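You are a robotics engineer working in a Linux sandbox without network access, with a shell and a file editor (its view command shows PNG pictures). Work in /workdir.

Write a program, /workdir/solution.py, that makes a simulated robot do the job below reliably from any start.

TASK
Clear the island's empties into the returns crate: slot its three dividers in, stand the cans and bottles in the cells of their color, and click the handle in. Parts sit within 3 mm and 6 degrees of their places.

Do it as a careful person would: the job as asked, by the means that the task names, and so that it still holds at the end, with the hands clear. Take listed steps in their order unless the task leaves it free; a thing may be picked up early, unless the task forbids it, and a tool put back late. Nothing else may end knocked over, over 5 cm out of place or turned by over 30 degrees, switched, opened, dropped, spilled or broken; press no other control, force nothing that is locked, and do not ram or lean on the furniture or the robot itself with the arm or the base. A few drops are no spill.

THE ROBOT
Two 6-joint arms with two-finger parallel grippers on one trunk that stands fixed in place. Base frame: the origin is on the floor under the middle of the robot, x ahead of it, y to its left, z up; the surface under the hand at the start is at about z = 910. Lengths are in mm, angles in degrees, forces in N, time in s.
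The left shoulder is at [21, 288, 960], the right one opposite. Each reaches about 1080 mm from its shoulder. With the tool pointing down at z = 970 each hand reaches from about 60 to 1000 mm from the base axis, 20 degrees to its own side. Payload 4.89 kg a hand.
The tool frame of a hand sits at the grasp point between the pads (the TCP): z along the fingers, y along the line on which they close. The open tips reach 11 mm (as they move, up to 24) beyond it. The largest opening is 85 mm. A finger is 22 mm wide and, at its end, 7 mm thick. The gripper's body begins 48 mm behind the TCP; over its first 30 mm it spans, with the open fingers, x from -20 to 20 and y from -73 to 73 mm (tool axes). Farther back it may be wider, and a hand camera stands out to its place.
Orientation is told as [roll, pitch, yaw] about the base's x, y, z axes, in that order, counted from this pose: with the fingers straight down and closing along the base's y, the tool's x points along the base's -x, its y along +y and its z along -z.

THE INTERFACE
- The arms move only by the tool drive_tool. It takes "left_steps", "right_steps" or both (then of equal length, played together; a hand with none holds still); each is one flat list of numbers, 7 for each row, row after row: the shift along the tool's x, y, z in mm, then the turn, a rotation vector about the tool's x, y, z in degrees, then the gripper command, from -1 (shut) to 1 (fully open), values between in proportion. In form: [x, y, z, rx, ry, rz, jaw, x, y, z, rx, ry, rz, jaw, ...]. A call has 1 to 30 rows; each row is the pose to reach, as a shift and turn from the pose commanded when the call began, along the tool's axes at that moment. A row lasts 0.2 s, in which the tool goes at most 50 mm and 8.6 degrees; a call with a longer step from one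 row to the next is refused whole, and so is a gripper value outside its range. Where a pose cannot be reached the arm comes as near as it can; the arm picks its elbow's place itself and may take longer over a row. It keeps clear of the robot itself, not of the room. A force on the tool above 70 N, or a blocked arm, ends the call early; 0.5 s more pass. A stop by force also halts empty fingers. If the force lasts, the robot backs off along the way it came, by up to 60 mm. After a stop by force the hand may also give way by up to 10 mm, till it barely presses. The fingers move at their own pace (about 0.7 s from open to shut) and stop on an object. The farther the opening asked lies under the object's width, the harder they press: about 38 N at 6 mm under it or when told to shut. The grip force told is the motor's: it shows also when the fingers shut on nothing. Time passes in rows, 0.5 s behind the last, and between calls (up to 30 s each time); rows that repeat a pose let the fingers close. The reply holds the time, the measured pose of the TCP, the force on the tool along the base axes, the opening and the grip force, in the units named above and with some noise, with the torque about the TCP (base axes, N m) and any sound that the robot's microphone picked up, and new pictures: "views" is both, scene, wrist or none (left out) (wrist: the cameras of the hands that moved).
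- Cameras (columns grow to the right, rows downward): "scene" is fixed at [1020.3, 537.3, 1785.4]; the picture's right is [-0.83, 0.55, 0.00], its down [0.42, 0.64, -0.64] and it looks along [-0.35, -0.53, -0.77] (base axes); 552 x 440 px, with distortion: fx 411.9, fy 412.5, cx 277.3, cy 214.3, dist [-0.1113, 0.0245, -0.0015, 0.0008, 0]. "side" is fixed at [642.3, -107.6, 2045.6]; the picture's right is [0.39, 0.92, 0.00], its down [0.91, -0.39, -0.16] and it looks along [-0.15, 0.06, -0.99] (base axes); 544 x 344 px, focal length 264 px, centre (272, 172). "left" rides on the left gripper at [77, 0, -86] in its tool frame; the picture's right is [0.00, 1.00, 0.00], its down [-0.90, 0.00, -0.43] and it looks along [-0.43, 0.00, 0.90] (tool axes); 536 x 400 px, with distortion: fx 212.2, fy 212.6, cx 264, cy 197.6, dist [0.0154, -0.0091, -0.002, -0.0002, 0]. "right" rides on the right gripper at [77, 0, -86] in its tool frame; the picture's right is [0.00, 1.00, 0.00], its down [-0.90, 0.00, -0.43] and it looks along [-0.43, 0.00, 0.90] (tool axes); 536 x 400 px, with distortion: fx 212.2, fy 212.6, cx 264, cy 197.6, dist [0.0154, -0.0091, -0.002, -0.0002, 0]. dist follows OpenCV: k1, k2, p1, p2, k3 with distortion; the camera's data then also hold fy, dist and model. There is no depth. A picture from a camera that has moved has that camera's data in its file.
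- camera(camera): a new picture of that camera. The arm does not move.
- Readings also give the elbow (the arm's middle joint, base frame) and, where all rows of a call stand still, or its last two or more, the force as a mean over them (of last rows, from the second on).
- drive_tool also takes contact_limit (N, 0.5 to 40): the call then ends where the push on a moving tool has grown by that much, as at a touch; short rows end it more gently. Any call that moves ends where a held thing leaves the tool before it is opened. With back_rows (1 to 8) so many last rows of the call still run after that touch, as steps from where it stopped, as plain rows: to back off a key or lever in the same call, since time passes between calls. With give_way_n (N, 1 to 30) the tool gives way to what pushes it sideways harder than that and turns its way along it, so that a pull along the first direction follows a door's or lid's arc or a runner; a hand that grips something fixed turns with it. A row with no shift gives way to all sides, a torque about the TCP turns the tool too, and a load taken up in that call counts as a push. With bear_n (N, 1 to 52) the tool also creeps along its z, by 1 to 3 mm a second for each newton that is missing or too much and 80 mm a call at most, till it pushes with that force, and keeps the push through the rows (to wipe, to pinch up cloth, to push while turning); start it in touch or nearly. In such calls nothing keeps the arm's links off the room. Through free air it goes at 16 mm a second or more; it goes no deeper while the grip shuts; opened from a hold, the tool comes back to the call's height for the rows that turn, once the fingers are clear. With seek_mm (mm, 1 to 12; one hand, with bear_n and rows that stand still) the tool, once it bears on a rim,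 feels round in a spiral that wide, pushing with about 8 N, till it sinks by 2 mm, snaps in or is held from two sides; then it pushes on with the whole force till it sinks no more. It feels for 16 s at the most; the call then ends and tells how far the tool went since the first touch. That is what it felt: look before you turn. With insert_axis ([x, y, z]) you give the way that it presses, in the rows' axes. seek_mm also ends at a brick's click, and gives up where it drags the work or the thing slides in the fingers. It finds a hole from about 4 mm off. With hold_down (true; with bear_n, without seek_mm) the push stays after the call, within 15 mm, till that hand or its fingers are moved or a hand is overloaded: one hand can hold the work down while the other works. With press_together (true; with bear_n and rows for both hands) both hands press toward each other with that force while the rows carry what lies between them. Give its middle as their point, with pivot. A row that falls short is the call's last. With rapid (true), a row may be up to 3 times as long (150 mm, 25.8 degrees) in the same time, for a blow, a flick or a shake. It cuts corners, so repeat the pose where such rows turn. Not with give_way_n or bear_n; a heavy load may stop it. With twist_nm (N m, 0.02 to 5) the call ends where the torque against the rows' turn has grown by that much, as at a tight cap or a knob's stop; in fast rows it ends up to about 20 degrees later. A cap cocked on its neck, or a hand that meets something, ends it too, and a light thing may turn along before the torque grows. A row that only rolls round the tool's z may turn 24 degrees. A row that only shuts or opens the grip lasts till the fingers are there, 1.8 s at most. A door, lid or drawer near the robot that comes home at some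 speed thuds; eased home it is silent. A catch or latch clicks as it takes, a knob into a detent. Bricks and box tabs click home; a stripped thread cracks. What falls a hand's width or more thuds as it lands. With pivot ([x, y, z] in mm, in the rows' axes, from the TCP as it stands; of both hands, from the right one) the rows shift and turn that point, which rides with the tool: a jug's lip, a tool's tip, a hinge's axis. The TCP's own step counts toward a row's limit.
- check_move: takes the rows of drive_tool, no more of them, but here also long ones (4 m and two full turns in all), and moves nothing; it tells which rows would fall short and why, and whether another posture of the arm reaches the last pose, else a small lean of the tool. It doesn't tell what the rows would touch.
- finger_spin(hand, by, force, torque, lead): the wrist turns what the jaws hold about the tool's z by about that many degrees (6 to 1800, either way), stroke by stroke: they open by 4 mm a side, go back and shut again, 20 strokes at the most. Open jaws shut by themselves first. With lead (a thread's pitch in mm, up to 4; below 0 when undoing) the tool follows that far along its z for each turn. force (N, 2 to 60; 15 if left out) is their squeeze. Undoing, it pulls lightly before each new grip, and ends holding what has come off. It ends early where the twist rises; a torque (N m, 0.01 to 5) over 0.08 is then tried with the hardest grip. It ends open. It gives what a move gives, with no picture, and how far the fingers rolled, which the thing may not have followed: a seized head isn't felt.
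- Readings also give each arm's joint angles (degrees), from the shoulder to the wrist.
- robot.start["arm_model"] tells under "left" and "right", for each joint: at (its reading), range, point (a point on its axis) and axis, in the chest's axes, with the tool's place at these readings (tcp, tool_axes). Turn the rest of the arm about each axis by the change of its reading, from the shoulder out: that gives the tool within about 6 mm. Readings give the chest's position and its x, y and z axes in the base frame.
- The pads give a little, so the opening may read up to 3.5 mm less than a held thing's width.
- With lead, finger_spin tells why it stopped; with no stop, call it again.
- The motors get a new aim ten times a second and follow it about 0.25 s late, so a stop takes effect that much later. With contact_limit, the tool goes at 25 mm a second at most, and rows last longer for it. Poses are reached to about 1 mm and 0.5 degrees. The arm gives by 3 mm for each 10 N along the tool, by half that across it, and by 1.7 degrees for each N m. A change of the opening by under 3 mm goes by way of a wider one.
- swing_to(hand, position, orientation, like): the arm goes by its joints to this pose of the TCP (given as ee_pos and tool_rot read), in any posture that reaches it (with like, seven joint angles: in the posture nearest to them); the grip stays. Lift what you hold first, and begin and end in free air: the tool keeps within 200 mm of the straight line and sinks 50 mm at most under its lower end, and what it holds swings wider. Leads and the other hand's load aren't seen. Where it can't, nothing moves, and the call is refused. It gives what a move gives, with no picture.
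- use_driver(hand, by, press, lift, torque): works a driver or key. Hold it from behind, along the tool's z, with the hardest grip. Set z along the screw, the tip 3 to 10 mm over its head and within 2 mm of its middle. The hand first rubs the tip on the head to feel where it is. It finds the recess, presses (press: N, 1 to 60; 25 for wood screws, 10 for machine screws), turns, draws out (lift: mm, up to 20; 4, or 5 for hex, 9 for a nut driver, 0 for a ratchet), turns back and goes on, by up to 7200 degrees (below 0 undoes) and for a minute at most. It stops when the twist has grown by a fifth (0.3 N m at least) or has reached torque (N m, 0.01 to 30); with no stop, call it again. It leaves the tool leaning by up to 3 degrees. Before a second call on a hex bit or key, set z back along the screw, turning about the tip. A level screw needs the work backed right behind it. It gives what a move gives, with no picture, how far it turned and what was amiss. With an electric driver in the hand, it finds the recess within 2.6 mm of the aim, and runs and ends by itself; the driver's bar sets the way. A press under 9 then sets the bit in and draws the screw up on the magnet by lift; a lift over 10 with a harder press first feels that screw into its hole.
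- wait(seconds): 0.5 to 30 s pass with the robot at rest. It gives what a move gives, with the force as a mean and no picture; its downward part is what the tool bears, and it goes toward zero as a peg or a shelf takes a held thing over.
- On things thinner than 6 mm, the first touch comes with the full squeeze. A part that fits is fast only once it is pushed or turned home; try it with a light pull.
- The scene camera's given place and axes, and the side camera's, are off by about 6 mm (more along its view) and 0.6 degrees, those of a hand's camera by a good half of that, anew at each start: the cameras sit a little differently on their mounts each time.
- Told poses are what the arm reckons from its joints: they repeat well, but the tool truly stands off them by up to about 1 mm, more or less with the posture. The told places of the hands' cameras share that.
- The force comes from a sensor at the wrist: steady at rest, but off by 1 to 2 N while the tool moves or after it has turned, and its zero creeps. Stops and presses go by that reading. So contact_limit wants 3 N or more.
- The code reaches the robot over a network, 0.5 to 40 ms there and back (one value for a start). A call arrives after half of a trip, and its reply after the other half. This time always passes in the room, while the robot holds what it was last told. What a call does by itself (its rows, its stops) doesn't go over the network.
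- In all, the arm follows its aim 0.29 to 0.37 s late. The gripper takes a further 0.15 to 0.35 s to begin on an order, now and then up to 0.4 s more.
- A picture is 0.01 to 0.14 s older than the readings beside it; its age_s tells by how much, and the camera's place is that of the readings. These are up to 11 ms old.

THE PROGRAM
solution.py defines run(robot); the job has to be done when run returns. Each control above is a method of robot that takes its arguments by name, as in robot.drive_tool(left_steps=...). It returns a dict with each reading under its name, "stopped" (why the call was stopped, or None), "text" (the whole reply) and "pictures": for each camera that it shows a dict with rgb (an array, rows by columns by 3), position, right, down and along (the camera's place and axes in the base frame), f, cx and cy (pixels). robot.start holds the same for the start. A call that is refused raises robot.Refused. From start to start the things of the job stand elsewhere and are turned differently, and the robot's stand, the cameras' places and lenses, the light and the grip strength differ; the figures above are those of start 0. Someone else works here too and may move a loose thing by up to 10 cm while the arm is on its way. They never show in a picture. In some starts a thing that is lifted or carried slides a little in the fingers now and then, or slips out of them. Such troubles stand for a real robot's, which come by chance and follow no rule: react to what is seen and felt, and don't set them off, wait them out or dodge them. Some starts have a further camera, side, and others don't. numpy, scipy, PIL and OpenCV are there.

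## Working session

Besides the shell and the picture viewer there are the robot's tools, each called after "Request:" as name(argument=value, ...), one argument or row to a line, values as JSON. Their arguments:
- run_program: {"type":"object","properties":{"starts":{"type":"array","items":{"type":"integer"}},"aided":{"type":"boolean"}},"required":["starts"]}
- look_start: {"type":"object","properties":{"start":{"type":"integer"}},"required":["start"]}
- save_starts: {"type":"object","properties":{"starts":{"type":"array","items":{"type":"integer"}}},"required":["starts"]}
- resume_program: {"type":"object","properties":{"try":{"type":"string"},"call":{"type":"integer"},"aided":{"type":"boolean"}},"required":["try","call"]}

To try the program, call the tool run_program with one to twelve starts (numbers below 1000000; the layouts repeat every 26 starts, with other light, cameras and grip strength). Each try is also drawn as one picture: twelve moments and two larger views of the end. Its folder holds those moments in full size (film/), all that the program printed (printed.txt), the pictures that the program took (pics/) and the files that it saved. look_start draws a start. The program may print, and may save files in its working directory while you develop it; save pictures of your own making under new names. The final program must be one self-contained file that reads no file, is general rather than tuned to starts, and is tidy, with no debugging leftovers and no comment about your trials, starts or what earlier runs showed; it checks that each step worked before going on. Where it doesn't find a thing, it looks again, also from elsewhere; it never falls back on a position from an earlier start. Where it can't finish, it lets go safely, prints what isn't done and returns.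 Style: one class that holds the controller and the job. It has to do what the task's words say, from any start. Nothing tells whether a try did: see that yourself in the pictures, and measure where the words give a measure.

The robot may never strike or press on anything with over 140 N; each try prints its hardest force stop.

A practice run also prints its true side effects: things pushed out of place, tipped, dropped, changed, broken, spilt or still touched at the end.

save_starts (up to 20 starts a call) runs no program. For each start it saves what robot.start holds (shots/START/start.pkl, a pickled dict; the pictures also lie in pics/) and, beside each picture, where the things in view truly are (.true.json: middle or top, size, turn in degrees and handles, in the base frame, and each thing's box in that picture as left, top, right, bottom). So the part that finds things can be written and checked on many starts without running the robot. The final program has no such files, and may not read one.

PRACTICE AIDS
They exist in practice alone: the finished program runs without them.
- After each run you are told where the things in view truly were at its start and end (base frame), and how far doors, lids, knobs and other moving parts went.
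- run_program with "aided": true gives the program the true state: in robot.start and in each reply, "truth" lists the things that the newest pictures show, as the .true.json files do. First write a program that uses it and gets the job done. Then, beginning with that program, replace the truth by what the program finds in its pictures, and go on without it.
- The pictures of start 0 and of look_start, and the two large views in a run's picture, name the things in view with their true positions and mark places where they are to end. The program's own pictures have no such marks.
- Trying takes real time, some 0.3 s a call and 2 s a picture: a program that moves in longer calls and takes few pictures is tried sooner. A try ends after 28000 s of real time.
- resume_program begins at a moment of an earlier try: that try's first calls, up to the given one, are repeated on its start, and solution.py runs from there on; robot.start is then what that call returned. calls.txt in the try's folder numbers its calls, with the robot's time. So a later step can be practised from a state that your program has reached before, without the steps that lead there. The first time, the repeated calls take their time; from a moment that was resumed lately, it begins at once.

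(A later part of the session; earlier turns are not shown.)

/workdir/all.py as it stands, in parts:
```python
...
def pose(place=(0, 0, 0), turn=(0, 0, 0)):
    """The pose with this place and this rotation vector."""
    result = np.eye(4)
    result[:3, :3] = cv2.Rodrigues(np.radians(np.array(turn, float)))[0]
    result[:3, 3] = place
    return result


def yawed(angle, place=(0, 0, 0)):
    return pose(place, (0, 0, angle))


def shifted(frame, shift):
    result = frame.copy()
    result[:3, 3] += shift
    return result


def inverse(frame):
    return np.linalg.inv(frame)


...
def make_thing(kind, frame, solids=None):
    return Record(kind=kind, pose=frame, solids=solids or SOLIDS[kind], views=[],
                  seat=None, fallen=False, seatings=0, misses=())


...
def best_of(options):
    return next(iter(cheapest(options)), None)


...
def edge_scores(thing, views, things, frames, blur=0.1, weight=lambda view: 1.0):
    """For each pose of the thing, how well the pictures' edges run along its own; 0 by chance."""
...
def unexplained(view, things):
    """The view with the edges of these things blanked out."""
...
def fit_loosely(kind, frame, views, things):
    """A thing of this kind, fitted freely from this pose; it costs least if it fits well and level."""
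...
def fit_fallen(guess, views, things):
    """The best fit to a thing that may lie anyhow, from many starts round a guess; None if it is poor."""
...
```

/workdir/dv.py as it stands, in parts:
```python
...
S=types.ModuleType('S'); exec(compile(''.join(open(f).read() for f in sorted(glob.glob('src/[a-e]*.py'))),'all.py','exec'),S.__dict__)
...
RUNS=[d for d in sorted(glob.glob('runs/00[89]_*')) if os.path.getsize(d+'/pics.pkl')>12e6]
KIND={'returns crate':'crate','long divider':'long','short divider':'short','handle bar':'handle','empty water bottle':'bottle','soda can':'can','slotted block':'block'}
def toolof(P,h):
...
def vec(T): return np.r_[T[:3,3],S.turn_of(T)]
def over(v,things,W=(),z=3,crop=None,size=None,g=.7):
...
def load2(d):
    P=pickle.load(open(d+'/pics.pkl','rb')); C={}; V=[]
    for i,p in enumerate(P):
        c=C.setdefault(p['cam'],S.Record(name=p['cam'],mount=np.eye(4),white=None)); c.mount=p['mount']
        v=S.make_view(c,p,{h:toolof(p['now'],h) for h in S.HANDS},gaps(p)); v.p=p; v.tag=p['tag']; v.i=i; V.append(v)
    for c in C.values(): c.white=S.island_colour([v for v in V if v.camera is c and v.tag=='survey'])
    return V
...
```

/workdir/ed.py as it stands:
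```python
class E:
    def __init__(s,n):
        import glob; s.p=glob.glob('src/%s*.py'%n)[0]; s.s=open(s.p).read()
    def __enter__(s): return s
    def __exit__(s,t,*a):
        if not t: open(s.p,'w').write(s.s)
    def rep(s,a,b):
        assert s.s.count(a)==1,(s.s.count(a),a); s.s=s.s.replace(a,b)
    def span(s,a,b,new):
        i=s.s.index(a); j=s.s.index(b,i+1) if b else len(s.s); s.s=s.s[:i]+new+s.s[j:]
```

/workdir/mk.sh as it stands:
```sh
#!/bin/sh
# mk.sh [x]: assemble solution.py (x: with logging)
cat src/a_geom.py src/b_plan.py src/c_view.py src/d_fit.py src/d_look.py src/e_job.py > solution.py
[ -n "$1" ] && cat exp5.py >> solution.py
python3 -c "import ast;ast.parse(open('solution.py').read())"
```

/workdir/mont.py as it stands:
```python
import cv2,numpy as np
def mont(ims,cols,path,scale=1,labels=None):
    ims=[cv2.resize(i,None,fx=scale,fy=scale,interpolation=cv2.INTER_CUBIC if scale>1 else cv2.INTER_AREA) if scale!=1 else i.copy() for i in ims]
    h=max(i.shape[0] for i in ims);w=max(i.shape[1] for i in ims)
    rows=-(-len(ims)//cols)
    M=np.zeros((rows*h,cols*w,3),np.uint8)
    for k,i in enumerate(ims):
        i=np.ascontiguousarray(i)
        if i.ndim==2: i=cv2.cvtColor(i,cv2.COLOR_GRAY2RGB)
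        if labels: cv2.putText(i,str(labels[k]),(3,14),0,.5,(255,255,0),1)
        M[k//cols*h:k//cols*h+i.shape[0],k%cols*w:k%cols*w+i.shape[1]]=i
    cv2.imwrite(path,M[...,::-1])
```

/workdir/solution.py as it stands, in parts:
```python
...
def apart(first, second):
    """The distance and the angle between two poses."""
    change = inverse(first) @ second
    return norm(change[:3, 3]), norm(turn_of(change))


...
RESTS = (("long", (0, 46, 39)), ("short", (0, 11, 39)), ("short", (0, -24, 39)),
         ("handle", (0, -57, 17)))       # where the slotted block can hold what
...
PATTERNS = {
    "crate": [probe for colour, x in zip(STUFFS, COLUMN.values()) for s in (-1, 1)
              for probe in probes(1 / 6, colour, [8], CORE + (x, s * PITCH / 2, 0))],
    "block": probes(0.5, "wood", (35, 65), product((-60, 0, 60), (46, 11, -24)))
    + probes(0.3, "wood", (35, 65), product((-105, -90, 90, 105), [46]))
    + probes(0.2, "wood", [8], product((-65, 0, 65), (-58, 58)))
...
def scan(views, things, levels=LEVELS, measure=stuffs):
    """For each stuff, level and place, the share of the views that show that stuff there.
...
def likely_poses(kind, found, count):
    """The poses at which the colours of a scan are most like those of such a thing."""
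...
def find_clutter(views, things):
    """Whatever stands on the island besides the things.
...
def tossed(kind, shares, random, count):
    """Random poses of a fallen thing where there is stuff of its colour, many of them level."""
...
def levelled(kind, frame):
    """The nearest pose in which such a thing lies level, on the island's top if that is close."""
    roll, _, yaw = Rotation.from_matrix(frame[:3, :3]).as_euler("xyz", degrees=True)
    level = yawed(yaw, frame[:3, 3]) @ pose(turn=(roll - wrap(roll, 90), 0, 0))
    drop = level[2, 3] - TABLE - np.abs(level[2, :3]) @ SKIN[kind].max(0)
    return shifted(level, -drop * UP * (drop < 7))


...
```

```bash
cd /workdir && sed -n 60,90p dv.py; grep -n "^RESTS\|^RACK" -A2 src/*.py; cat > w11.py <<'EOF'
from dv import *
V=load2('runs/028_start19'); U=V[50:53]; v=U[0]
W=[S.make_thing(k,p) for k,p,s in v.p['world'] if k in S.SOLIDS]
print([(t.kind,t.pose[:3,3].round()) for t in W if t.kind in('short','block','handle')])
t=min((t for t in v.p['truth'] if t['name']=='short divider'),key=lambda t:-t['centre'][0]); print(t['centre'],t['yaw'],t['tilt'])
F=S.yawed(t['yaw'],t['centre']); bare=[S.unexplained(u,W) for u in U]
for name,sh in (('bare',bare),('views',U)):
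    a=S.fit_loosely('short',F,sh,W); print(name,'true',a.cost,vec(S.inverse(F)@a.pose),S.edge_scores(a,sh,W,a.pose[None]))
b=S.fit_fallen(S.make_thing('short',F),U,W); print('from truth',b and (b.cost,vec(S.inverse(F)@b.pose)))
w=[p for k,p,s in V[-1].p['world'] if k=='short']
G=S.shifted(F@S.pose(turn=(22,0,0)),np.array([835.3,-116.1,949.5])-F[:3,3]); G2=G@S.pose(turn=(-44,0,0))
c=S.best_of(S.fit_loosely('short',g,U,W) for g in (G,G2,G@S.OVER,G2@S.OVER)); print('wrong',c.cost,vec(S.inverse(F)@c.pose))
cv2.imwrite('v/h19.png',np.vstack([np.hstack([over(u,[x],W,z=3,crop=F[:3,3],size=(520,400)) for u in U]) for x in (a,c)])[:,:,::-1])
EOF
timeout 200 python3 w11.py
```

```text
        c=C.setdefault(p['cam'],S.Record(name=p['cam'],mount=np.eye(4),white=None)); c.mount=p['mount']
        v=S.make_view(c,p,{h:toolof(p['now'],h) for h in S.HANDS},gaps(p)); v.p=p; v.tag=p['tag']; v.i=i; V.append(v)
    for c in C.values(): c.white=S.island_colour([v for v in V if v.camera is c and v.tag=='survey'])
    return V
def crop(v,pt,z=6,size=(640,420),g=.6):
    c=S.project(v,np.array([pt],float))[0]; im=(255*(v.p['rgb']/255)**g).astype('u1')
    M=np.array([[z,0,size[0]/2-z*c[0]],[0,z,size[1]/2-z*c[1]]]); return cv2.warpAffine(im,M,size,flags=cv2.INTER_CUBIC)
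def wld(v):
    R=[S.make_thing(k,p) for k,p,s in v.p['world'] if k!='clutter']
    for t,(k,p,s) in zip(R,[w for w in v.p['world'] if w[0]!='clutter']): t.seat=s
    return R
def load3(f):
    P=pickle.load(open(f,'rb')); C={}; V=[]
    for i,p in enumerate(P):
        c=C.setdefault(p['cam'],S.Record(name=p['cam'],mount=np.eye(4),white=None)); c.mount=p['mount']
        v=S.make_view(c,p,{h:toolof(p['now'],h) for h in S.HANDS},gaps(p)); v.p=p; v.tag=p['tag']; v.i=i; V.append(v)
    for c in C.values(): c.white=S.island_colour([v for v in V if v.camera is c and v.tag=='survey'])
    return [v for v in V if v.tag=='again'],[v for v in V if v.tag=='hunt']
def truths(V):
    T=[]
    for v in V:
        for t in v.p['truth']:
            if not any(u['name']==t['name'] and S.norm(np.array(u['centre'])-t['centre'])<4 for u in T): T.append(t)
    return T
def lost(V,W):
    "true things that the world lacks"
    R=[]
    for t in truths(V):
        k=KIND.get(t['name'])
        if k and k not in('crate','block') and not any((w.kind==k or k=='can' and w.kind in S.CANS) and S.norm(w.pose[:3,3]-t['centre'])<14 for w in W): R.append((k,t))
    return R
src/d_look.py:9:RESTS = (("long", (0, 46, 39)), ("short", (0, 11, 39)), ("short", (0, -24, 39)),
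src/d_look.py-10-         ("handle", (0, -57, 17)))       # where the slotted block can hold what
src/d_look.py:11:RACK = SOLIDS["block"] + [box(place, SOLIDS[kind][0].half) for kind, place in RESTS[:3]]
src/d_look.py-12-
src/d_look.py-13-
[('block', array([ 824., -102.,  910.])), ('short', array([ 816., -100.,  949.])), ('handle', array([ 879., -119.,  927.]))]
[849.0, -112.0, 949.0] 72.0 0
bare true -0.6935270984010429 [ 0.    0.18  0.67 -0.53  0.14  0.51] [0.69]
views true -0.7543079120716238 [ 0.13  0.09 -0.63 -0.17 -0.19  0.49] [0.78]
from truth (np.float64(-0.75728074513129), array([ 0.22,  0.19, -0.73,  0.08, -0.15,  0.47]))
wrong -0.5406738683342112 [-4.52  9.04 -0.16 16.86  0.12  0.46]
```

View /workdir/v/h19.png

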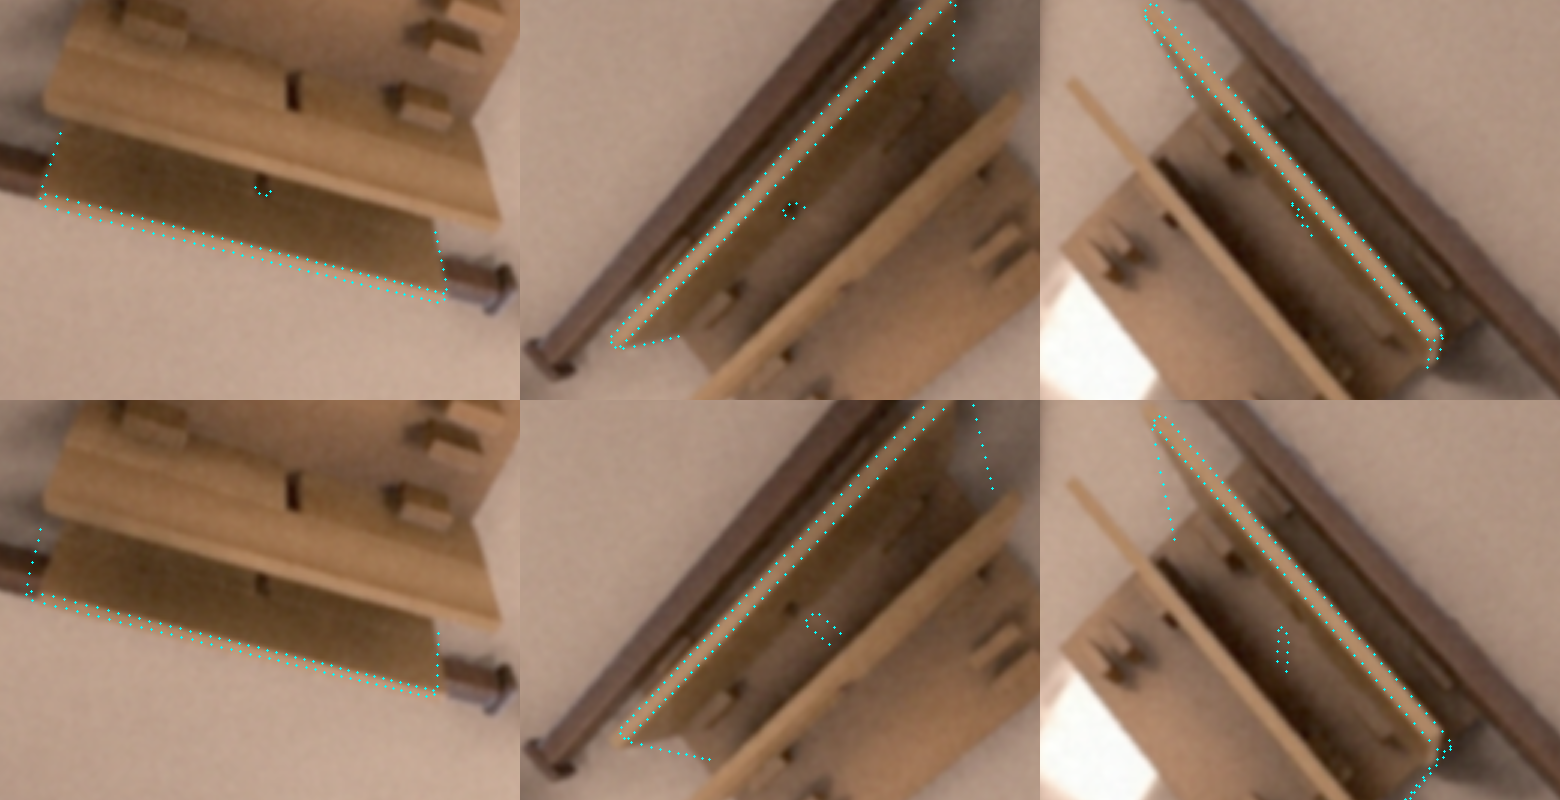

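```bash
cd /workdir && cat > p4.py <<'EOF'
import sys; sys.path.insert(0,'.')
from ed import E
with E('d_l') as e:
    e.span('''def upright_poses(''','''def find_clutter(''','''def slot_poses(kind, things):
    """Where the slotted block may hold such a thing."""
    return [block.pose @ pose(place) @ pose((x, 0, 0)) for block in things if block.kind == "block"
            for held, place in RESTS if held == kind for x in (0, -30, 30)]


def upright_poses(kind, found, things, count):
    """Where such a thing may stand: in the slotted block, and by the colours of a scan."""
    return slot_poses(kind, things) + (likely_poses(kind, found, count) if kind in PATTERNS else [])


''')
    e.rep('''    for scale, shown in ((1, bare), (1, bare), (0.3, views)):
''','''    slots = [frame for frame in slot_poses(kind, things) if apart(frame, guess.pose)[0] < 50]
    for scale, shown, hints in ((1, bare, slots), (1, bare, []), (0.3, views, [])):
''')
    e.rep('''        frames += [best.pose] + [levelled(kind, frame) for frame in frames]
''','''        frames += [best.pose, *hints] + [levelled(kind, frame) for frame in frames]
''')
EOF
python3 p4.py; ./mk.sh; python3 lint.py; cat >> w11.py <<'EOF'
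for g in (c.pose,c.pose@S.pose((25,10,0),(25,0,0))):
    b=S.fit_fallen(S.make_thing('short',g),U,W); print('from wrong',b and (b.cost,vec(S.inverse(F)@b.pose)))
EOF
timeout 200 python3 w11.py | tail -2; diff clean_v3.py solution.py; awk 'length>110' solution.py | wc -l
```

```text
unused __init__
unused local likely_poses score
unused local likely_poses score
from wrong (np.float64(-0.7570447227519707), array([ 0.21,  0.17, -0.72,  0.03, -0.16,  0.48]))
from wrong (np.float64(-0.7570447227519707), array([ 0.21,  0.17, -0.72,  0.03, -0.16,  0.48]))
1238a1239,1244
> def slot_poses(kind, things):
>     """Where the slotted block may hold such a thing."""
>     return [block.pose @ pose(place) @ pose((x, 0, 0)) for block in things if block.kind == "block"
>             for held, place in RESTS if held == kind for x in (0, -30, 30)]
> 
> 
1240,1243c1246,1247
<     """Where such a thing may stand: by the colours of a scan, and in the slotted block."""
<     rests = [block.pose @ pose(place) @ pose((x, 0, 0)) for block in things if block.kind == "block"
<              for held, place in RESTS if held == kind for x in (0, -30, 30)]
<     return rests + (likely_poses(kind, found, count) if kind in PATTERNS else [])
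---
>     """Where such a thing may stand: in the slotted block, and by the colours of a scan."""
>     return slot_poses(kind, things) + (likely_poses(kind, found, count) if kind in PATTERNS else [])
1368c1372,1373
<     for scale, shown in ((1, bare), (1, bare), (0.3, views)):
---
>     slots = [frame for frame in slot_poses(kind, things) if apart(frame, guess.pose)[0] < 50]
>     for scale, shown, hints in ((1, bare, slots), (1, bare, []), (0.3, views, [])):
1371c1376
<         frames += [best.pose] + [levelled(kind, frame) for frame in frames]
---
>         frames += [best.pose, *hints] + [levelled(kind, frame) for frame in frames]
1487a1493,1496
>     def push(self, hand):
>         """The upward force on the tool."""
>         return self.readings[hand + "_ft_force"][2]
> 
1751a1761
>             self.misses.append(target)
1774a1785,1799
>     def bears_crate(self, hand):
>         """Whether the crate has come up with the held thing: the hand feels it, and it's out of place."""
>         return (over_crate(self.hold.thing.pose[:3, 3], self.things) and self.push(hand) < -2.5
>                 and not self.check_crate([self.snap(hand)], glimpse=True))
> 
>     def lift(self, hand, poses):
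>         """Lifts the held thing, and lowers and rocks it where it jams; tells whether it came free."""
>         start = self.aim[hand]
>         for rock in (5, -5, 0):
>             self.drive(hand, chain([start, *poses], 8) + poses[-1:] * 2)
>             if not self.bears_crate(hand):
>                 return True
>             self.feel_to(hand, start @ pose(turn=(0, rock, 0)), 18)
>         return False
> 
1831a1857,1861
>     def back_out(self, hand, poses):
>         """Lifts the held thing to the last pose's height first: tilted lower down, it might jam."""
>         return self.lift(hand, [shifted(tool, (poses[-1] - tool)[2, 3] * UP)
>                                 for tool in (self.aim[hand], *poses)])
> 
1840,1846c1870,1876
<             if len(passed) == len(tools) - 1:
<                 if not clicks or self.click_in(hand):
<                     self.release()
<                     thing.pose, thing.fallen = goal.pose, lies(goal)
<                     return
<                 mute += 1
<             self.drive(hand, chain([self.aim[hand]] + tools[:-1][len(passed)::-1], 8))
---
>             arrived = len(passed) == len(tools) - 1
>             seated = arrived and (not clicks or self.click_in(hand))
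>             if seated or not self.back_out(hand, tools[:-1][len(passed)::-1]):
>                 self.release()
>                 thing.pose, thing.fallen = goal.pose, lies(goal)
>                 return
>             mute += arrived
1869c1899
<             forces.append(self.readings[hand + "_ft_force"][2])
---
>             forces.append(self.push(hand))
1915a1946,1947
>         elif not self.lift(hand, [shifted(self.aim[hand], plan.pick.lift)]):
>             self.release()
1917d1948
<             self.drive(hand, line(self.aim[hand], shifted(self.aim[hand], plan.pick.lift), 8))
1
```

```bash
cd /workdir && awk 'length>110{print FILENAME": "FNR": "$0}' src/*.py; ls runs | sed 's/.*start//' | sort -n | uniq | tail -3 | tr '\n' ' '; cp solution.py clean_v4.py; grep -c "pickle\|class X" solution.py
```

```text
src/d_look.py: 267:     pool = rank(np.concatenate([tossed(kind, shares, np.random.default_rng(k), 100000) for k in range(10)]), 4)
354 356 359 0
```

```bash
cd /workdir && cat > p5.py <<'EOF'
import sys; sys.path.insert(0,'.')
from ed import E
with E('d_l') as e:
    e.rep('''    pool = rank(np.concatenate([tossed(kind, shares, np.random.default_rng(k), 100000) for k in range(10)]), 4)
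''','''    throws = [tossed(kind, shares, np.random.default_rng(k), 100000) for k in range(10)]
    pool = rank(np.concatenate(throws), 4)
''')
EOF
python3 p5.py; ./mk.sh; python3 lint.py; cp solution.py clean_v4.py; python3 -c "import solution"
```

```text
unused __init__
unused local likely_poses score
unused local likely_poses score
```

Request:
run_program(
  starts=[366,367,368,369,373,374,375,377,381,383],
)

```text
start 366: the program ran to its end; ended at 656 s after 250 calls; force stops 0; side effects: none; picture: runs/029_start366/film.png
truly, at the start (base frame, mm): returns crate middle [633.0, 205.0, 1018.0], turned 94.0 degrees; long divider middle [592.0, -175.0, 949.0], turned 102.0 degrees; short divider middle [660.0, -161.0, 949.0], turned 102.0 degrees; short divider middle [626.0, -168.0, 949.0], turned 102.0 degrees; soda can middle [813.0, 160.0, 971.0], turned -148.0 degrees; soda can middle [925.0, 192.0, 971.0], turned -90.0 degrees; soda can middle [550.0, 17.0, 971.0], turned -12.0 degrees; soda can middle [700.0, 545.0, 971.0], turned -53.0 degrees; empty water bottle middle [259.0, 132.0, 1010.0], turned 131.0 degrees; empty water bottle middle [386.0, -51.0, 1010.0], turned 121.0 degrees; handle bar middle [822.0, -69.0, 919.0], turned 57.0 degrees; bottle cap middle [386.0, -51.0, 1108.0], turned 121.0 degrees; chip bag middle [455.0, 375.0, 945.0]; apple middle [461.0, 191.0, 944.0], turned 120.0 degrees; bottle cap middle [259.0, 132.0, 1108.0], turned 131.0 degrees; slotted block middle [637.0, -166.0, 922.0], turned 102.0 degrees
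truly, at the end (base frame, mm): returns crate middle [628.0, 210.0, 1018.0], turned 93.0 degrees; long divider middle [627.0, 210.0, 950.0], turned 93.0 degrees; short divider middle [630.0, 170.0, 950.0], turned 3.0 degrees; short divider middle [626.0, 249.0, 950.0], turned -177.0 degrees; soda can middle [670.0, 134.0, 980.0], turned 125.0 degrees; soda can middle [593.0, 129.0, 980.0], turned -101.0 degrees; soda can middle [667.0, 212.0, 980.0], turned 36.0 degrees; soda can middle [589.0, 208.0, 980.0], turned -140.0 degrees; empty water bottle middle [584.0, 286.0, 1019.0], turned -2.0 degrees; empty water bottle middle [662.0, 290.0, 1019.0], turned -113.0 degrees; handle bar middle [628.0, 210.0, 1116.0], turned 93.0 degrees; bottle cap middle [584.0, 286.0, 1117.0], turned -2.0 degrees; bottle cap middle [662.0, 290.0, 1117.0], turned -113.0 degrees
truly, parts that move: tongs arm turns from 0 (shut) to 8 (open) degrees: -0 at the start, -0 to -0 on the way, -0 at the end; cutlery drawer slides from 0 (shut) to 400 (open) mm: 0 at the start, 0 to 0 on the way, 0 at the end
The crate is packed.

start 367: the program ran to its end; ended at 754 s after 253 calls; force stops 0; side effects: none; picture: runs/029_start367/film.png
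truly, at the start (base frame, mm): returns crate middle [740.0, 170.0, 1018.0], turned 90.0 degrees; long divider middle [694.0, -140.0, 949.0], turned 69.0 degrees; short divider middle [759.0, -166.0, 949.0], turned 69.0 degrees; short divider middle [726.0, -153.0, 949.0], turned 69.0 degrees; soda can middle [819.0, 493.0, 971.0], turned 136.0 degrees; soda can middle [947.0, 100.0, 971.0], turned -166.0 degrees; soda can middle [406.0, 94.0, 971.0], turned 57.0 degrees; soda can middle [933.0, 254.0, 971.0], turned 16.0 degrees; empty water bottle middle [539.0, 40.0, 1010.0], turned 118.0 degrees; empty water bottle middle [522.0, -154.0, 1010.0], turned -37.0 degrees; handle bar middle [789.0, -177.0, 927.0], turned 69.0 degrees; bottle cap middle [522.0, -154.0, 1108.0], turned -37.0 degrees; bottle cap middle [539.0, 40.0, 1108.0], turned 118.0 degrees; chip bag middle [555.0, 375.0, 945.0]; apple middle [561.0, 191.0, 944.0], turned 120.0 degrees; slotted block middle [737.0, -157.0, 922.0], turned 69.0 degrees
truly, at the end (base frame, mm): returns crate middle [736.0, 175.0, 1018.0], turned 90.0 degrees; long divider middle [735.0, 176.0, 950.0], turned -90.0 degrees; short divider middle [735.0, 136.0, 950.0], turned -180.0 degrees; short divider middle [736.0, 215.0, 950.0], turned 180.0 degrees; soda can middle [775.0, 97.0, 980.0], turned 61.0 degrees; soda can middle [696.0, 98.0, 980.0], turned -166.0 degrees; soda can middle [774.0, 175.0, 980.0], turned -174.0 degrees; soda can middle [696.0, 175.0, 980.0], turned 66.0 degrees; empty water bottle middle [774.0, 253.0, 1019.0], turned -122.0 degrees; empty water bottle middle [696.0, 254.0, 1019.0], turned -168.0 degrees; handle bar middle [736.0, 175.0, 1116.0], turned 90.0 degrees
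truly, parts that move: tongs arm turns from 0 (shut) to 8 (open) degrees: -0 at the start, -0 to -0 on the way, -0 at the end
The crate is packed.

start 368: the program ran to its end; ended at 760 s after 257 calls; force stops 0; side effects: none; picture: runs/029_start368/film.png
truly, at the start (base frame, mm): returns crate middle [701.0, 149.0, 1018.0], turned 88.0 degrees; long divider middle [675.0, -162.0, 949.0], turned 79.0 degrees; short divider middle [744.0, -175.0, 949.0], turned 79.0 degrees; short divider middle [710.0, -168.0, 949.0], turned 79.0 degrees; soda can middle [855.0, 12.0, 971.0], turned -153.0 degrees; soda can middle [835.0, 394.0, 971.0], turned 89.0 degrees; soda can middle [565.0, -194.0, 971.0], turned -43.0 degrees; soda can middle [631.0, 344.0, 971.0], turned 109.0 degrees; empty water bottle middle [354.0, 39.0, 1010.0], turned -126.0 degrees; empty water bottle middle [590.0, -39.0, 1010.0], turned -92.0 degrees; handle bar middle [776.0, -181.0, 927.0], turned 79.0 degrees; bottle cap middle [590.0, -39.0, 1108.0], turned -92.0 degrees; bottle cap middle [354.0, 39.0, 1108.0], turned -126.0 degrees; apple middle [511.0, 141.0, 944.0], turned 120.0 degrees; chip bag middle [505.0, 325.0, 945.0]; slotted block middle [721.0, -171.0, 922.0], turned 79.0 degrees
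truly, at the end (base frame, mm): returns crate middle [697.0, 152.0, 1018.0], turned 88.0 degrees; long divider middle [697.0, 152.0, 950.0], turned -92.0 degrees; short divider middle [695.0, 112.0, 950.0], turned 178.0 degrees; short divider middle [698.0, 191.0, 950.0], turned -2.0 degrees; soda can middle [655.0, 72.0, 980.0], turned 70.0 degrees; soda can middle [734.0, 72.0, 980.0], turned -33.0 degrees; soda can middle [735.0, 150.0, 980.0], turned 90.0 degrees; soda can middle [657.0, 153.0, 980.0], turned 122.0 degrees; empty water bottle middle [737.0, 229.0, 1019.0], turned -8.0 degrees; empty water bottle middle [660.0, 232.0, 1019.0], turned 131.0 degrees; handle bar middle [697.0, 152.0, 1116.0], turned 88.0 degrees; bottle cap middle [660.0, 232.0, 1117.0], turned 131.0 degrees
truly, parts that move: tongs arm turns from 0 (shut) to 8 (open) degrees: -0 at the start, -0 to -0 on the way, -0 at the end
The crate is packed.

start 369: the program ran to its end; ended at 713 s after 253 calls; force stops 0; side effects: none; picture: runs/029_start369/film.png
truly, at the start (base frame, mm): returns crate middle [680.0, 106.0, 1018.0], turned 96.0 degrees; long divider middle [672.0, -226.0, 949.0], turned 104.0 degrees; short divider middle [741.0, -209.0, 949.0], turned 104.0 degrees; short divider middle [707.0, -218.0, 949.0], turned 104.0 degrees; soda can middle [850.0, 200.0, 971.0], turned -99.0 degrees; soda can middle [747.0, 320.0, 971.0], turned -74.0 degrees; soda can middle [544.0, -137.0, 971.0], turned -34.0 degrees; soda can middle [635.0, 353.0, 971.0], turned 55.0 degrees; empty water bottle middle [434.0, -121.0, 1010.0], turned 68.0 degrees; empty water bottle middle [470.0, -1.0, 1010.0], turned -115.0 degrees; handle bar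 middle [897.0, -103.0, 919.0], turned -79.0 degrees; bottle cap middle [434.0, -121.0, 1108.0], turned 68.0 degrees; bottle cap middle [470.0, -1.0, 1108.0], turned -115.0 degrees; chip bag middle [505.0, 325.0, 945.0]; apple middle [511.0, 142.0, 944.0], turned 120.0 degrees; slotted block middle [718.0, -215.0, 922.0], turned 104.0 degrees
truly, at the end (base frame, mm): returns crate middle [678.0, 110.0, 1018.0], turned 96.0 degrees; long divider middle [678.0, 109.0, 950.0], turned 96.0 degrees; short divider middle [682.0, 70.0, 950.0], turned 7.0 degrees; short divider middle [674.0, 149.0, 950.0], turned 6.0 degrees; soda can middle [726.0, 35.0, 980.0], turned -123.0 degrees; soda can middle [648.0, 27.0, 980.0], turned -38.0 degrees; soda can middle [640.0, 104.0, 980.0], turned 122.0 degrees; soda can middle [716.0, 114.0, 980.0], turned -58.0 degrees; empty water bottle middle [631.0, 185.0, 1019.0], turned -61.0 degrees; empty water bottle middle [707.0, 193.0, 1019.0], turned -169.0 degrees; handle bar middle [678.0, 110.0, 1116.0], turned -84.0 degrees; bottle cap middle [631.0, 185.0, 1117.0], turned -61.0 degrees
The crate is packed.

start 373: the program ran to its end; ended at 955 s after 303 calls; force stops 0; side effects: none; picture: runs/029_start373/film.png
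truly, at the start (base frame, mm): returns crate middle [797.0, 28.0, 1018.0], turned 69.0 degrees; long divider middle [645.0, -305.0, 949.0], turned 115.0 degrees; short divider middle [708.0, -276.0, 949.0], turned 115.0 degrees; short divider middle [676.0, -290.0, 949.0], turned 115.0 degrees; soda can middle [954.0, 233.0, 971.0], turned -16.0 degrees; soda can middle [846.0, 420.0, 971.0], turned 157.0 degrees; soda can middle [463.0, -158.0, 971.0], turned 79.0 degrees; soda can middle [675.0, 237.0, 971.0], turned -82.0 degrees; empty water bottle middle [427.0, 17.0, 1010.0], turned -25.0 degrees; empty water bottle middle [586.0, -75.0, 1010.0], turned -131.0 degrees; handle bar middle [894.0, -345.0, 919.0], turned 112.0 degrees; bottle cap middle [427.0, 17.0, 1108.0], turned -25.0 degrees; bottle cap middle [586.0, -75.0, 1108.0], turned -131.0 degrees; chip bag middle [555.0, 225.0, 945.0]; apple middle [561.0, 41.0, 944.0], turned 120.0 degrees
truly, at the end (base frame, mm): returns crate middle [798.0, 30.0, 1018.0], turned 69.0 degrees; long divider middle [798.0, 30.0, 950.0], turned -111.0 degrees; short divider middle [784.0, -7.0, 950.0], turned 159.0 degrees; short divider middle [812.0, 66.0, 950.0], turned -21.0 degrees; soda can middle [808.0, -58.0, 980.0], turned -67.0 degrees; soda can middle [732.0, -31.0, 980.0], turned 61.0 degrees; soda can middle [835.0, 15.0, 980.0], turned 131.0 degrees; soda can middle [762.0, 44.0, 980.0], turned 62.0 degrees; empty water bottle middle [864.0, 89.0, 1019.0], turned 104.0 degrees; empty water bottle middle [788.0, 118.0, 1019.0], turned 28.0 degrees; handle bar middle [798.0, 30.0, 1116.0], turned -111.0 degrees
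truly, parts that move: tongs arm turns from 0 (shut) to 8 (open) degrees: -0 at the start, -0 to -0 on the way, -0 at the end
Looking again: the right hand didn't arrive: stopped in row 13 (right hand): the held thing left the tool; the commanded pose is now the measured one.
The crate is packed.

start 374: the program ran to its end; ended at 1028 s after 394 calls; force stops 0; side effects: none; picture: runs/029_start374/film.png
truly, at the start (base frame, mm): returns crate middle [769.0, 212.0, 1018.0], turned 170.0 degrees; long divider middle [596.0, -100.0, 949.0], turned 76.0 degrees; short divider middle [665.0, -116.0, 949.0], turned 76.0 degrees; short divider middle [630.0, -108.0, 949.0], turned 76.0 degrees; soda can middle [920.0, -72.0, 971.0], turned -67.0 degrees; soda can middle [770.0, 399.0, 971.0], turned -140.0 degrees; soda can middle [448.0, -127.0, 971.0], turned -126.0 degrees; soda can middle [468.0, 549.0, 971.0], turned -4.0 degrees; empty water bottle middle [303.0, 131.0, 1010.0], turned -95.0 degrees; empty water bottle middle [562.0, 118.0, 1010.0], turned -179.0 degrees; handle bar middle [696.0, -124.0, 927.0], turned 76.0 degrees; bottle cap middle [562.0, 118.0, 1108.0], turned -179.0 degrees; bottle cap middle [303.0, 131.0, 1108.0], turned -95.0 degrees; slotted block middle [642.0, -111.0, 922.0], turned 76.0 degrees; apple middle [461.0, 191.0, 944.0], turned 120.0 degrees; chip bag middle [455.0, 375.0, 945.0]
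truly, at the end (base frame, mm): returns crate middle [770.0, 215.0, 1018.0], turned 171.0 degrees; long divider middle [771.0, 215.0, 950.0], turned 170.0 degrees; short divider middle [809.0, 209.0, 950.0], turned 80.0 degrees; short divider middle [732.0, 222.0, 950.0], turned -99.0 degrees; soda can middle [841.0, 164.0, 980.0], turned 179.0 degrees; soda can middle [855.0, 241.0, 980.0], turned 90.0 degrees; soda can middle [778.0, 255.0, 980.0], turned 89.0 degrees; soda can middle [764.0, 176.0, 980.0], turned -48.0 degrees; empty water bottle middle [699.0, 265.0, 1019.0], turned 120.0 degrees; empty water bottle middle [685.0, 189.0, 1019.0], turned 141.0 degrees; handle bar middle [770.0, 215.0, 1116.0], turned -9.0 degrees
truly, parts that move: tongs arm turns from 0 (shut) to 8 (open) degrees: -0 at the start, -0 to -0 on the way, -0 at the end
Looking again: the left hand didn't arrive: stopped in row 8 (left hand): the held thing left the tool; the commanded pose is now the measured one.
Looking again: the handle isn't where it was.
The crate is packed.

start 375: the program ran to its end; ended at 726 s after 254 calls; force stops 0; side effects: none; picture: runs/029_start375/film.png
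truly, at the start (base frame, mm): returns crate middle [722.0, 22.0, 1018.0], turned 104.0 degrees; long divider middle [681.0, -317.0, 949.0], turned 115.0 degrees; short divider middle [745.0, -288.0, 949.0], turned 115.0 degrees; short divider middle [713.0, -303.0, 949.0], turned 115.0 degrees; soda can middle [921.0, -157.0, 971.0], turned -155.0 degrees; soda can middle [660.0, 443.0, 971.0], turned -130.0 degrees; soda can middle [480.0, -123.0, 971.0], turned 34.0 degrees; soda can middle [860.0, 229.0, 971.0], turned -25.0 degrees; empty water bottle middle [568.0, -335.0, 1010.0], turned 84.0 degrees; empty water bottle middle [537.0, -249.0, 1010.0], turned 91.0 degrees; handle bar middle [774.0, -275.0, 927.0], turned 115.0 degrees; bottle cap middle [568.0, -335.0, 1108.0], turned 84.0 degrees; bottle cap middle [537.0, -249.0, 1108.0], turned 91.0 degrees; apple middle [511.0, 41.0, 944.0], turned 120.0 degrees; chip bag middle [505.0, 225.0, 945.0]; slotted block middle [723.0, -298.0, 922.0], turned 115.0 degrees
truly, at the end (base frame, mm): returns crate middle [718.0, 26.0, 1018.0], turned 104.0 degrees; long divider middle [718.0, 26.0, 950.0], turned 104.0 degrees; short divider middle [728.0, -12.0, 950.0], turned 14.0 degrees; short divider middle [708.0, 65.0, 950.0], turned -166.0 degrees; soda can middle [699.0, -59.0, 980.0], turned 159.0 degrees; soda can middle [775.0, -41.0, 980.0], turned 49.0 degrees; soda can middle [680.0, 17.0, 980.0], turned 168.0 degrees; soda can middle [756.0, 37.0, 980.0], turned 79.0 degrees; empty water bottle middle [659.0, 94.0, 1019.0], turned -37.0 degrees; empty water bottle middle [737.0, 113.0, 1019.0], turned 120.0 degrees; handle bar middle [718.0, 26.0, 1116.0], turned 104.0 degrees
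truly, parts that move: tongs arm turns from 0 (shut) to 8 (open) degrees: -0 at the start, -0 to -0 on the way, -0 at the end
The crate is packed.

start 377: the program ran to its end; ended at 684 s after 250 calls; force stops 0; side effects: none; picture: runs/029_start377/film.png
truly, at the start (base frame, mm): returns crate middle [630.0, 236.0, 1018.0], turned 96.0 degrees; long divider middle [568.0, -70.0, 949.0], turned 85.0 degrees; short divider middle [638.0, -77.0, 949.0], turned 85.0 degrees; short divider middle [603.0, -73.0, 949.0], turned 85.0 degrees; soda can middle [854.0, 274.0, 971.0], turned 74.0 degrees; soda can middle [906.0, 415.0, 971.0], turned -4.0 degrees; soda can middle [265.0, 275.0, 971.0], turned 17.0 degrees; soda can middle [678.0, 496.0, 971.0], turned -66.0 degrees; empty water bottle middle [316.0, 153.0, 1010.0], turned 153.0 degrees; empty water bottle middle [462.0, -66.0, 1010.0], turned -14.0 degrees; handle bar middle [811.0, -60.0, 919.0], turned -100.0 degrees; bottle cap middle [462.0, -66.0, 1108.0], turned -14.0 degrees; bottle cap middle [316.0, 153.0, 1108.0], turned 153.0 degrees; apple middle [461.0, 241.0, 944.0], turned 120.0 degrees; chip bag middle [455.0, 425.0, 945.0]; slotted block middle [614.0, -75.0, 922.0], turned 85.0 degrees
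truly, at the end (base frame, mm): returns crate middle [631.0, 243.0, 1018.0], turned 95.0 degrees; long divider middle [631.0, 244.0, 950.0], turned -85.0 degrees; short divider middle [635.0, 205.0, 950.0], turned -175.0 degrees; short divider middle [627.0, 283.0, 950.0], turned -175.0 degrees; soda can middle [599.0, 162.0, 980.0], turned 19.0 degrees; soda can middle [678.0, 169.0, 980.0], turned -180.0 degrees; soda can middle [670.0, 247.0, 980.0], turned -98.0 degrees; soda can middle [593.0, 241.0, 980.0], turned -171.0 degrees; empty water bottle middle [664.0, 325.0, 1019.0], turned -67.0 degrees; empty water bottle middle [586.0, 319.0, 1019.0], turned -134.0 degrees; handle bar middle [631.0, 243.0, 1116.0], turned -85.0 degrees; bottle cap middle [586.0, 319.0, 1117.0], turned -134.0 degrees; bottle cap middle [664.0, 325.0, 1117.0], turned -67.0 degrees
truly, parts that move: tongs arm turns from 0 (shut) to 8 (open) degrees: -0 at the start, -0 to -0 on the way, -0 at the end
The crate is packed.

start 381: the program ran to its end; ended at 1088 s after 358 calls; force stops 0; side effects: none; picture: runs/029_start381/film.png
truly, at the start (base frame, mm): returns crate middle [628.0, 174.0, 1018.0], turned 84.0 degrees; long divider middle [591.0, -163.0, 949.0], turned 101.0 degrees; short divider middle [660.0, -149.0, 949.0], turned 101.0 degrees; short divider middle [625.0, -156.0, 949.0], turned 101.0 degrees; soda can middle [839.0, -63.0, 971.0], turned 152.0 degrees; soda can middle [866.0, 295.0, 971.0], turned 152.0 degrees; soda can middle [469.0, -56.0, 971.0], turned 100.0 degrees; soda can middle [733.0, 400.0, 971.0], turned 67.0 degrees; empty water bottle middle [338.0, -11.0, 1010.0], turned 90.0 degrees; empty water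 bottle middle [445.0, 64.0, 1010.0], turned -87.0 degrees; handle bar middle [691.0, -143.0, 927.0], turned 101.0 degrees; bottle cap middle [445.0, 64.0, 1108.0], turned -87.0 degrees; apple middle [461.0, 191.0, 944.0], turned 120.0 degrees; bottle cap middle [338.0, -11.0, 1108.0], turned 90.0 degrees; chip bag middle [455.0, 375.0, 945.0]; slotted block middle [637.0, -154.0, 922.0], turned 101.0 degrees
truly, at the end (base frame, mm): returns crate middle [622.0, 157.0, 1018.0], turned 84.0 degrees; long divider middle [621.0, 157.0, 950.0], turned -96.0 degrees; short divider middle [617.0, 118.0, 950.0], turned -6.0 degrees; short divider middle [626.0, 196.0, 950.0], turned 174.0 degrees; soda can middle [652.0, 74.0, 980.0], turned 85.0 degrees; soda can middle [573.0, 83.0, 980.0], turned 147.0 degrees; soda can middle [660.0, 152.0, 980.0], turned 168.0 degrees; soda can middle [582.0, 161.0, 980.0], turned -60.0 degrees; empty water bottle middle [592.0, 239.0, 1019.0], turned -52.0 degrees; empty water bottle middle [670.0, 231.0, 1019.0], turned 29.0 degrees; handle bar middle [622.0, 157.0, 1116.0], turned 84.0 degrees; bottle cap middle [592.0, 239.0, 1117.0], turned -52.0 degrees; bottle cap middle [670.0, 231.0, 1117.0], turned 29.0 degrees
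Looking again: the left hand didn't arrive: stopped in row 16 (left hand): the held thing left the tool; the commanded pose is now the measured one.
The crate is packed.

start 383: the program ran to its end; ended at 3261 s after 1009 calls; force stops 0; side effects: none; picture: runs/029_start383/film.png
truly, at the start (base frame, mm): returns crate middle [1061.0, 258.0, 1018.0], turned 137.0 degrees; long divider middle [782.0, -90.0, 949.0], turned 73.0 degrees; short divider middle [849.0, -110.0, 949.0], turned 73.0 degrees; short divider middle [816.0, -100.0, 949.0], turned 73.0 degrees; soda can middle [759.0, 404.0, 971.0], turned 83.0 degrees; soda can middle [733.0, 282.0, 971.0], turned -73.0 degrees; soda can middle [592.0, 79.0, 971.0], turned 58.0 degrees; soda can middle [851.0, 513.0, 971.0], turned 128.0 degrees; empty water bottle middle [743.0, 88.0, 1010.0], turned 149.0 degrees; empty water bottle middle [399.0, 127.0, 1010.0], turned -8.0 degrees; handle bar middle [880.0, -119.0, 927.0], turned 73.0 degrees; bottle cap middle [399.0, 127.0, 1108.0], turned -8.0 degrees; apple middle [611.0, 241.0, 944.0], turned 120.0 degrees; chip bag middle [605.0, 425.0, 945.0]; bottle cap middle [743.0, 88.0, 1108.0], turned 149.0 degrees
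truly, at the end (base frame, mm): returns crate middle [873.0, 152.0, 1018.0], turned 121.0 degrees; long divider middle [873.0, 152.0, 950.0], turned 121.0 degrees; short divider middle [894.0, 118.0, 950.0], turned -148.0 degrees; short divider middle [804.0, -49.0, 941.0], turned 99.0 degrees; soda can middle [759.0, 404.0, 971.0], turned 83.0 degrees; soda can middle [511.0, -120.0, 971.0], turned 167.0 degrees; soda can middle [592.0, 79.0, 971.0], turned 58.0 degrees; soda can middle [851.0, 513.0, 971.0], turned 128.0 degrees; empty water bottle middle [451.0, 179.0, 1010.0], turned 60.0 degrees; empty water bottle middle [420.0, 30.0, 1010.0], turned -8.0 degrees; handle bar middle [503.0, -269.0, 919.0], turned 180.0 degrees; bottle cap middle [451.0, 179.0, 1108.0], turned 60.0 degrees; bottle cap middle [420.0, 30.0, 1108.0], turned -8.0 degrees
truly, parts that move: cutlery drawer slides from 0 (shut) to 400 (open) mm: 0 at the start, 0 to 0 on the way, 0 at the end; tongs arm turns from 0 (shut) to 8 (open) degrees: -0 at the start, -0 to -0 on the way, -0 at the end; tongs arm turns from 0 (shut) to 8 (open) degrees: -0 at the start, -0 to -0 on the way, -0 at the end; tongs arm turns from 0 (shut) to 8 (open) degrees: -0 at the start, -0 to -0 on the way, -0 at the end
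Looking again: the right hand didn't arrive: it fell short.
Looking again: the short divider doesn't go in.
Looking again: the short divider doesn't go in.
Looking again: the fingers missed the short divider.
Looking again: the short divider doesn't go in.
Looking again: no hand has a free way.
Looking again: the handle isn't where it was.
Stopped: a short divider isn't to be found or to be reached.
Not done: short divider, green can, red can, bottle, handle.
```

```bash
cd /workdir && cmp solution.py clean_v4.py && cmp solution.py runs/029_start366/solution.py && echo unchanged; cat > fin.py <<'EOF'
import numpy as np
# crate, long, short, short, handle (x,y,yaw); red, red, green, green, bottle, bottle (x,y)
D={366:[(628,210,93),(627,210,93),(630,170,3),(626,249,-177),(628,210,93),(670,134),(593,129),(667,212),(589,208),(584,286),(662,290)],
367:[(736,175,90),(735,176,-90),(735,136,-180),(736,215,180),(736,175,90),(775,97),(696,98),(774,175),(696,175),(774,253),(696,254)],
368:[(697,152,88),(697,152,-92),(695,112,178),(698,191,-2),(697,152,88),(655,72),(734,72),(735,150),(657,153),(737,229),(660,232)],
369:[(678,110,96),(678,109,96),(682,70,7),(674,149,6),(678,110,-84),(726,35),(648,27),(640,104),(716,114),(631,185),(707,193)],
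373:[(798,30,69),(798,30,-111),(784,-7,159),(812,66,-21),(798,30,-111),(808,-58),(732,-31),(835,15),(762,44),(864,89),(788,118)],
374:[(770,215,171),(771,215,170),(809,209,80),(732,222,-99),(770,215,-9),(841,164),(855,241),(778,255),(764,176),(699,265),(685,189)],
375:[(718,26,104),(718,26,104),(728,-12,14),(708,65,-166),(718,26,104),(699,-59),(775,-41),(680,17),(756,37),(659,94),(737,113)],
377:[(631,243,95),(631,244,-85),(635,205,-175),(627,283,-175),(631,243,-85),(599,162),(678,169),(670,247),(593,241),(664,325),(586,319)],
381:[(622,157,84),(621,157,-96),(617,118,-6),(626,196,174),(622,157,84),(652,74),(573,83),(660,152),(582,161),(592,239),(670,231)]}
S=[[0],[39.5,-39.5],[39.5,-39.5],[0]]+[[x+39.5j,x-39.5j] for x in(-79,-79,0,0,79,79)]
for k,(c,*T) in D.items():
    e=[min(abs((complex(*t[:2])-complex(*c[:2]))*np.exp(-1j*np.radians(c[2]))-q) for q in s) for t,s in zip(T,S)]
    print(k,np.round(e,1),'max %.1f'%max(e),'turn',max(abs((t[2]-c[2]+45)%90-45) for t in T[:4]))
EOF
python3 fin.py; ls runs/029_start366/film | tail -4; python3 - <<'EOF'
import cv2,glob,numpy as np
I=[]
for s in (366,367,368,369,373,374,375,377,381):
    f=sorted(glob.glob(f'/workdir/runs/029_start{s}/pics/*.png'))[-1]; im=cv2.resize(cv2.imread(f),(536,400)); im=(255*(im/255)**.7).astype('u1'); cv2.putText(im,str(s),(8,28),0,.9,(0,255,255),2); I.append(im)
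cv2.imwrite('/workdir/v/end029.png',np.vstack([np.hstack(I[k:k+3]) for k in(0,3,6)]))
EOF
```

```text
unchanged
366 [1.  0.6 0.5 0.  1.8 0.3 0.5 0.5 0.9 1.6] max 1.8 turn 0
367 [1.4 1.1 0.5 0.  1.1 2.1 1.5 0.5 1.8 0.5] max 2.1 turn 0
368 [0.  0.8 0.6 0.  2.4 0.4 1.6 0.6 2.3 0.4] max 2.4 turn 0
369 [1.  0.7 0.3 0.  0.7 1.1 2.3 1.3 0.8 2. ] max 2.3 turn 1
373 [0.  0.2 0.9 0.  1.4 1.6 0.9 0.9 1.  1.4] max 1.6 turn 0
374 [1.  0.2 1.3 0.  0.9 1.  2.1 0.2 1.6 1. ] max 2.1 turn 1
375 [0.  0.6 0.8 0.  1.2 0.4 0.6 1.5 1.8 0.8] max 1.8 turn 0
377 [1.  1.5 0.9 0.  1.2 1.5 0.7 2.  0.6 1.4] max 2.0 turn 0
381 [1.  0.9 0.3 0.  1.1 1.5 1.6 0.7 1.2 0.6] max 1.6 turn 0
08_344s.png
09_428s.png
10_529s.png
11_656s.png
```

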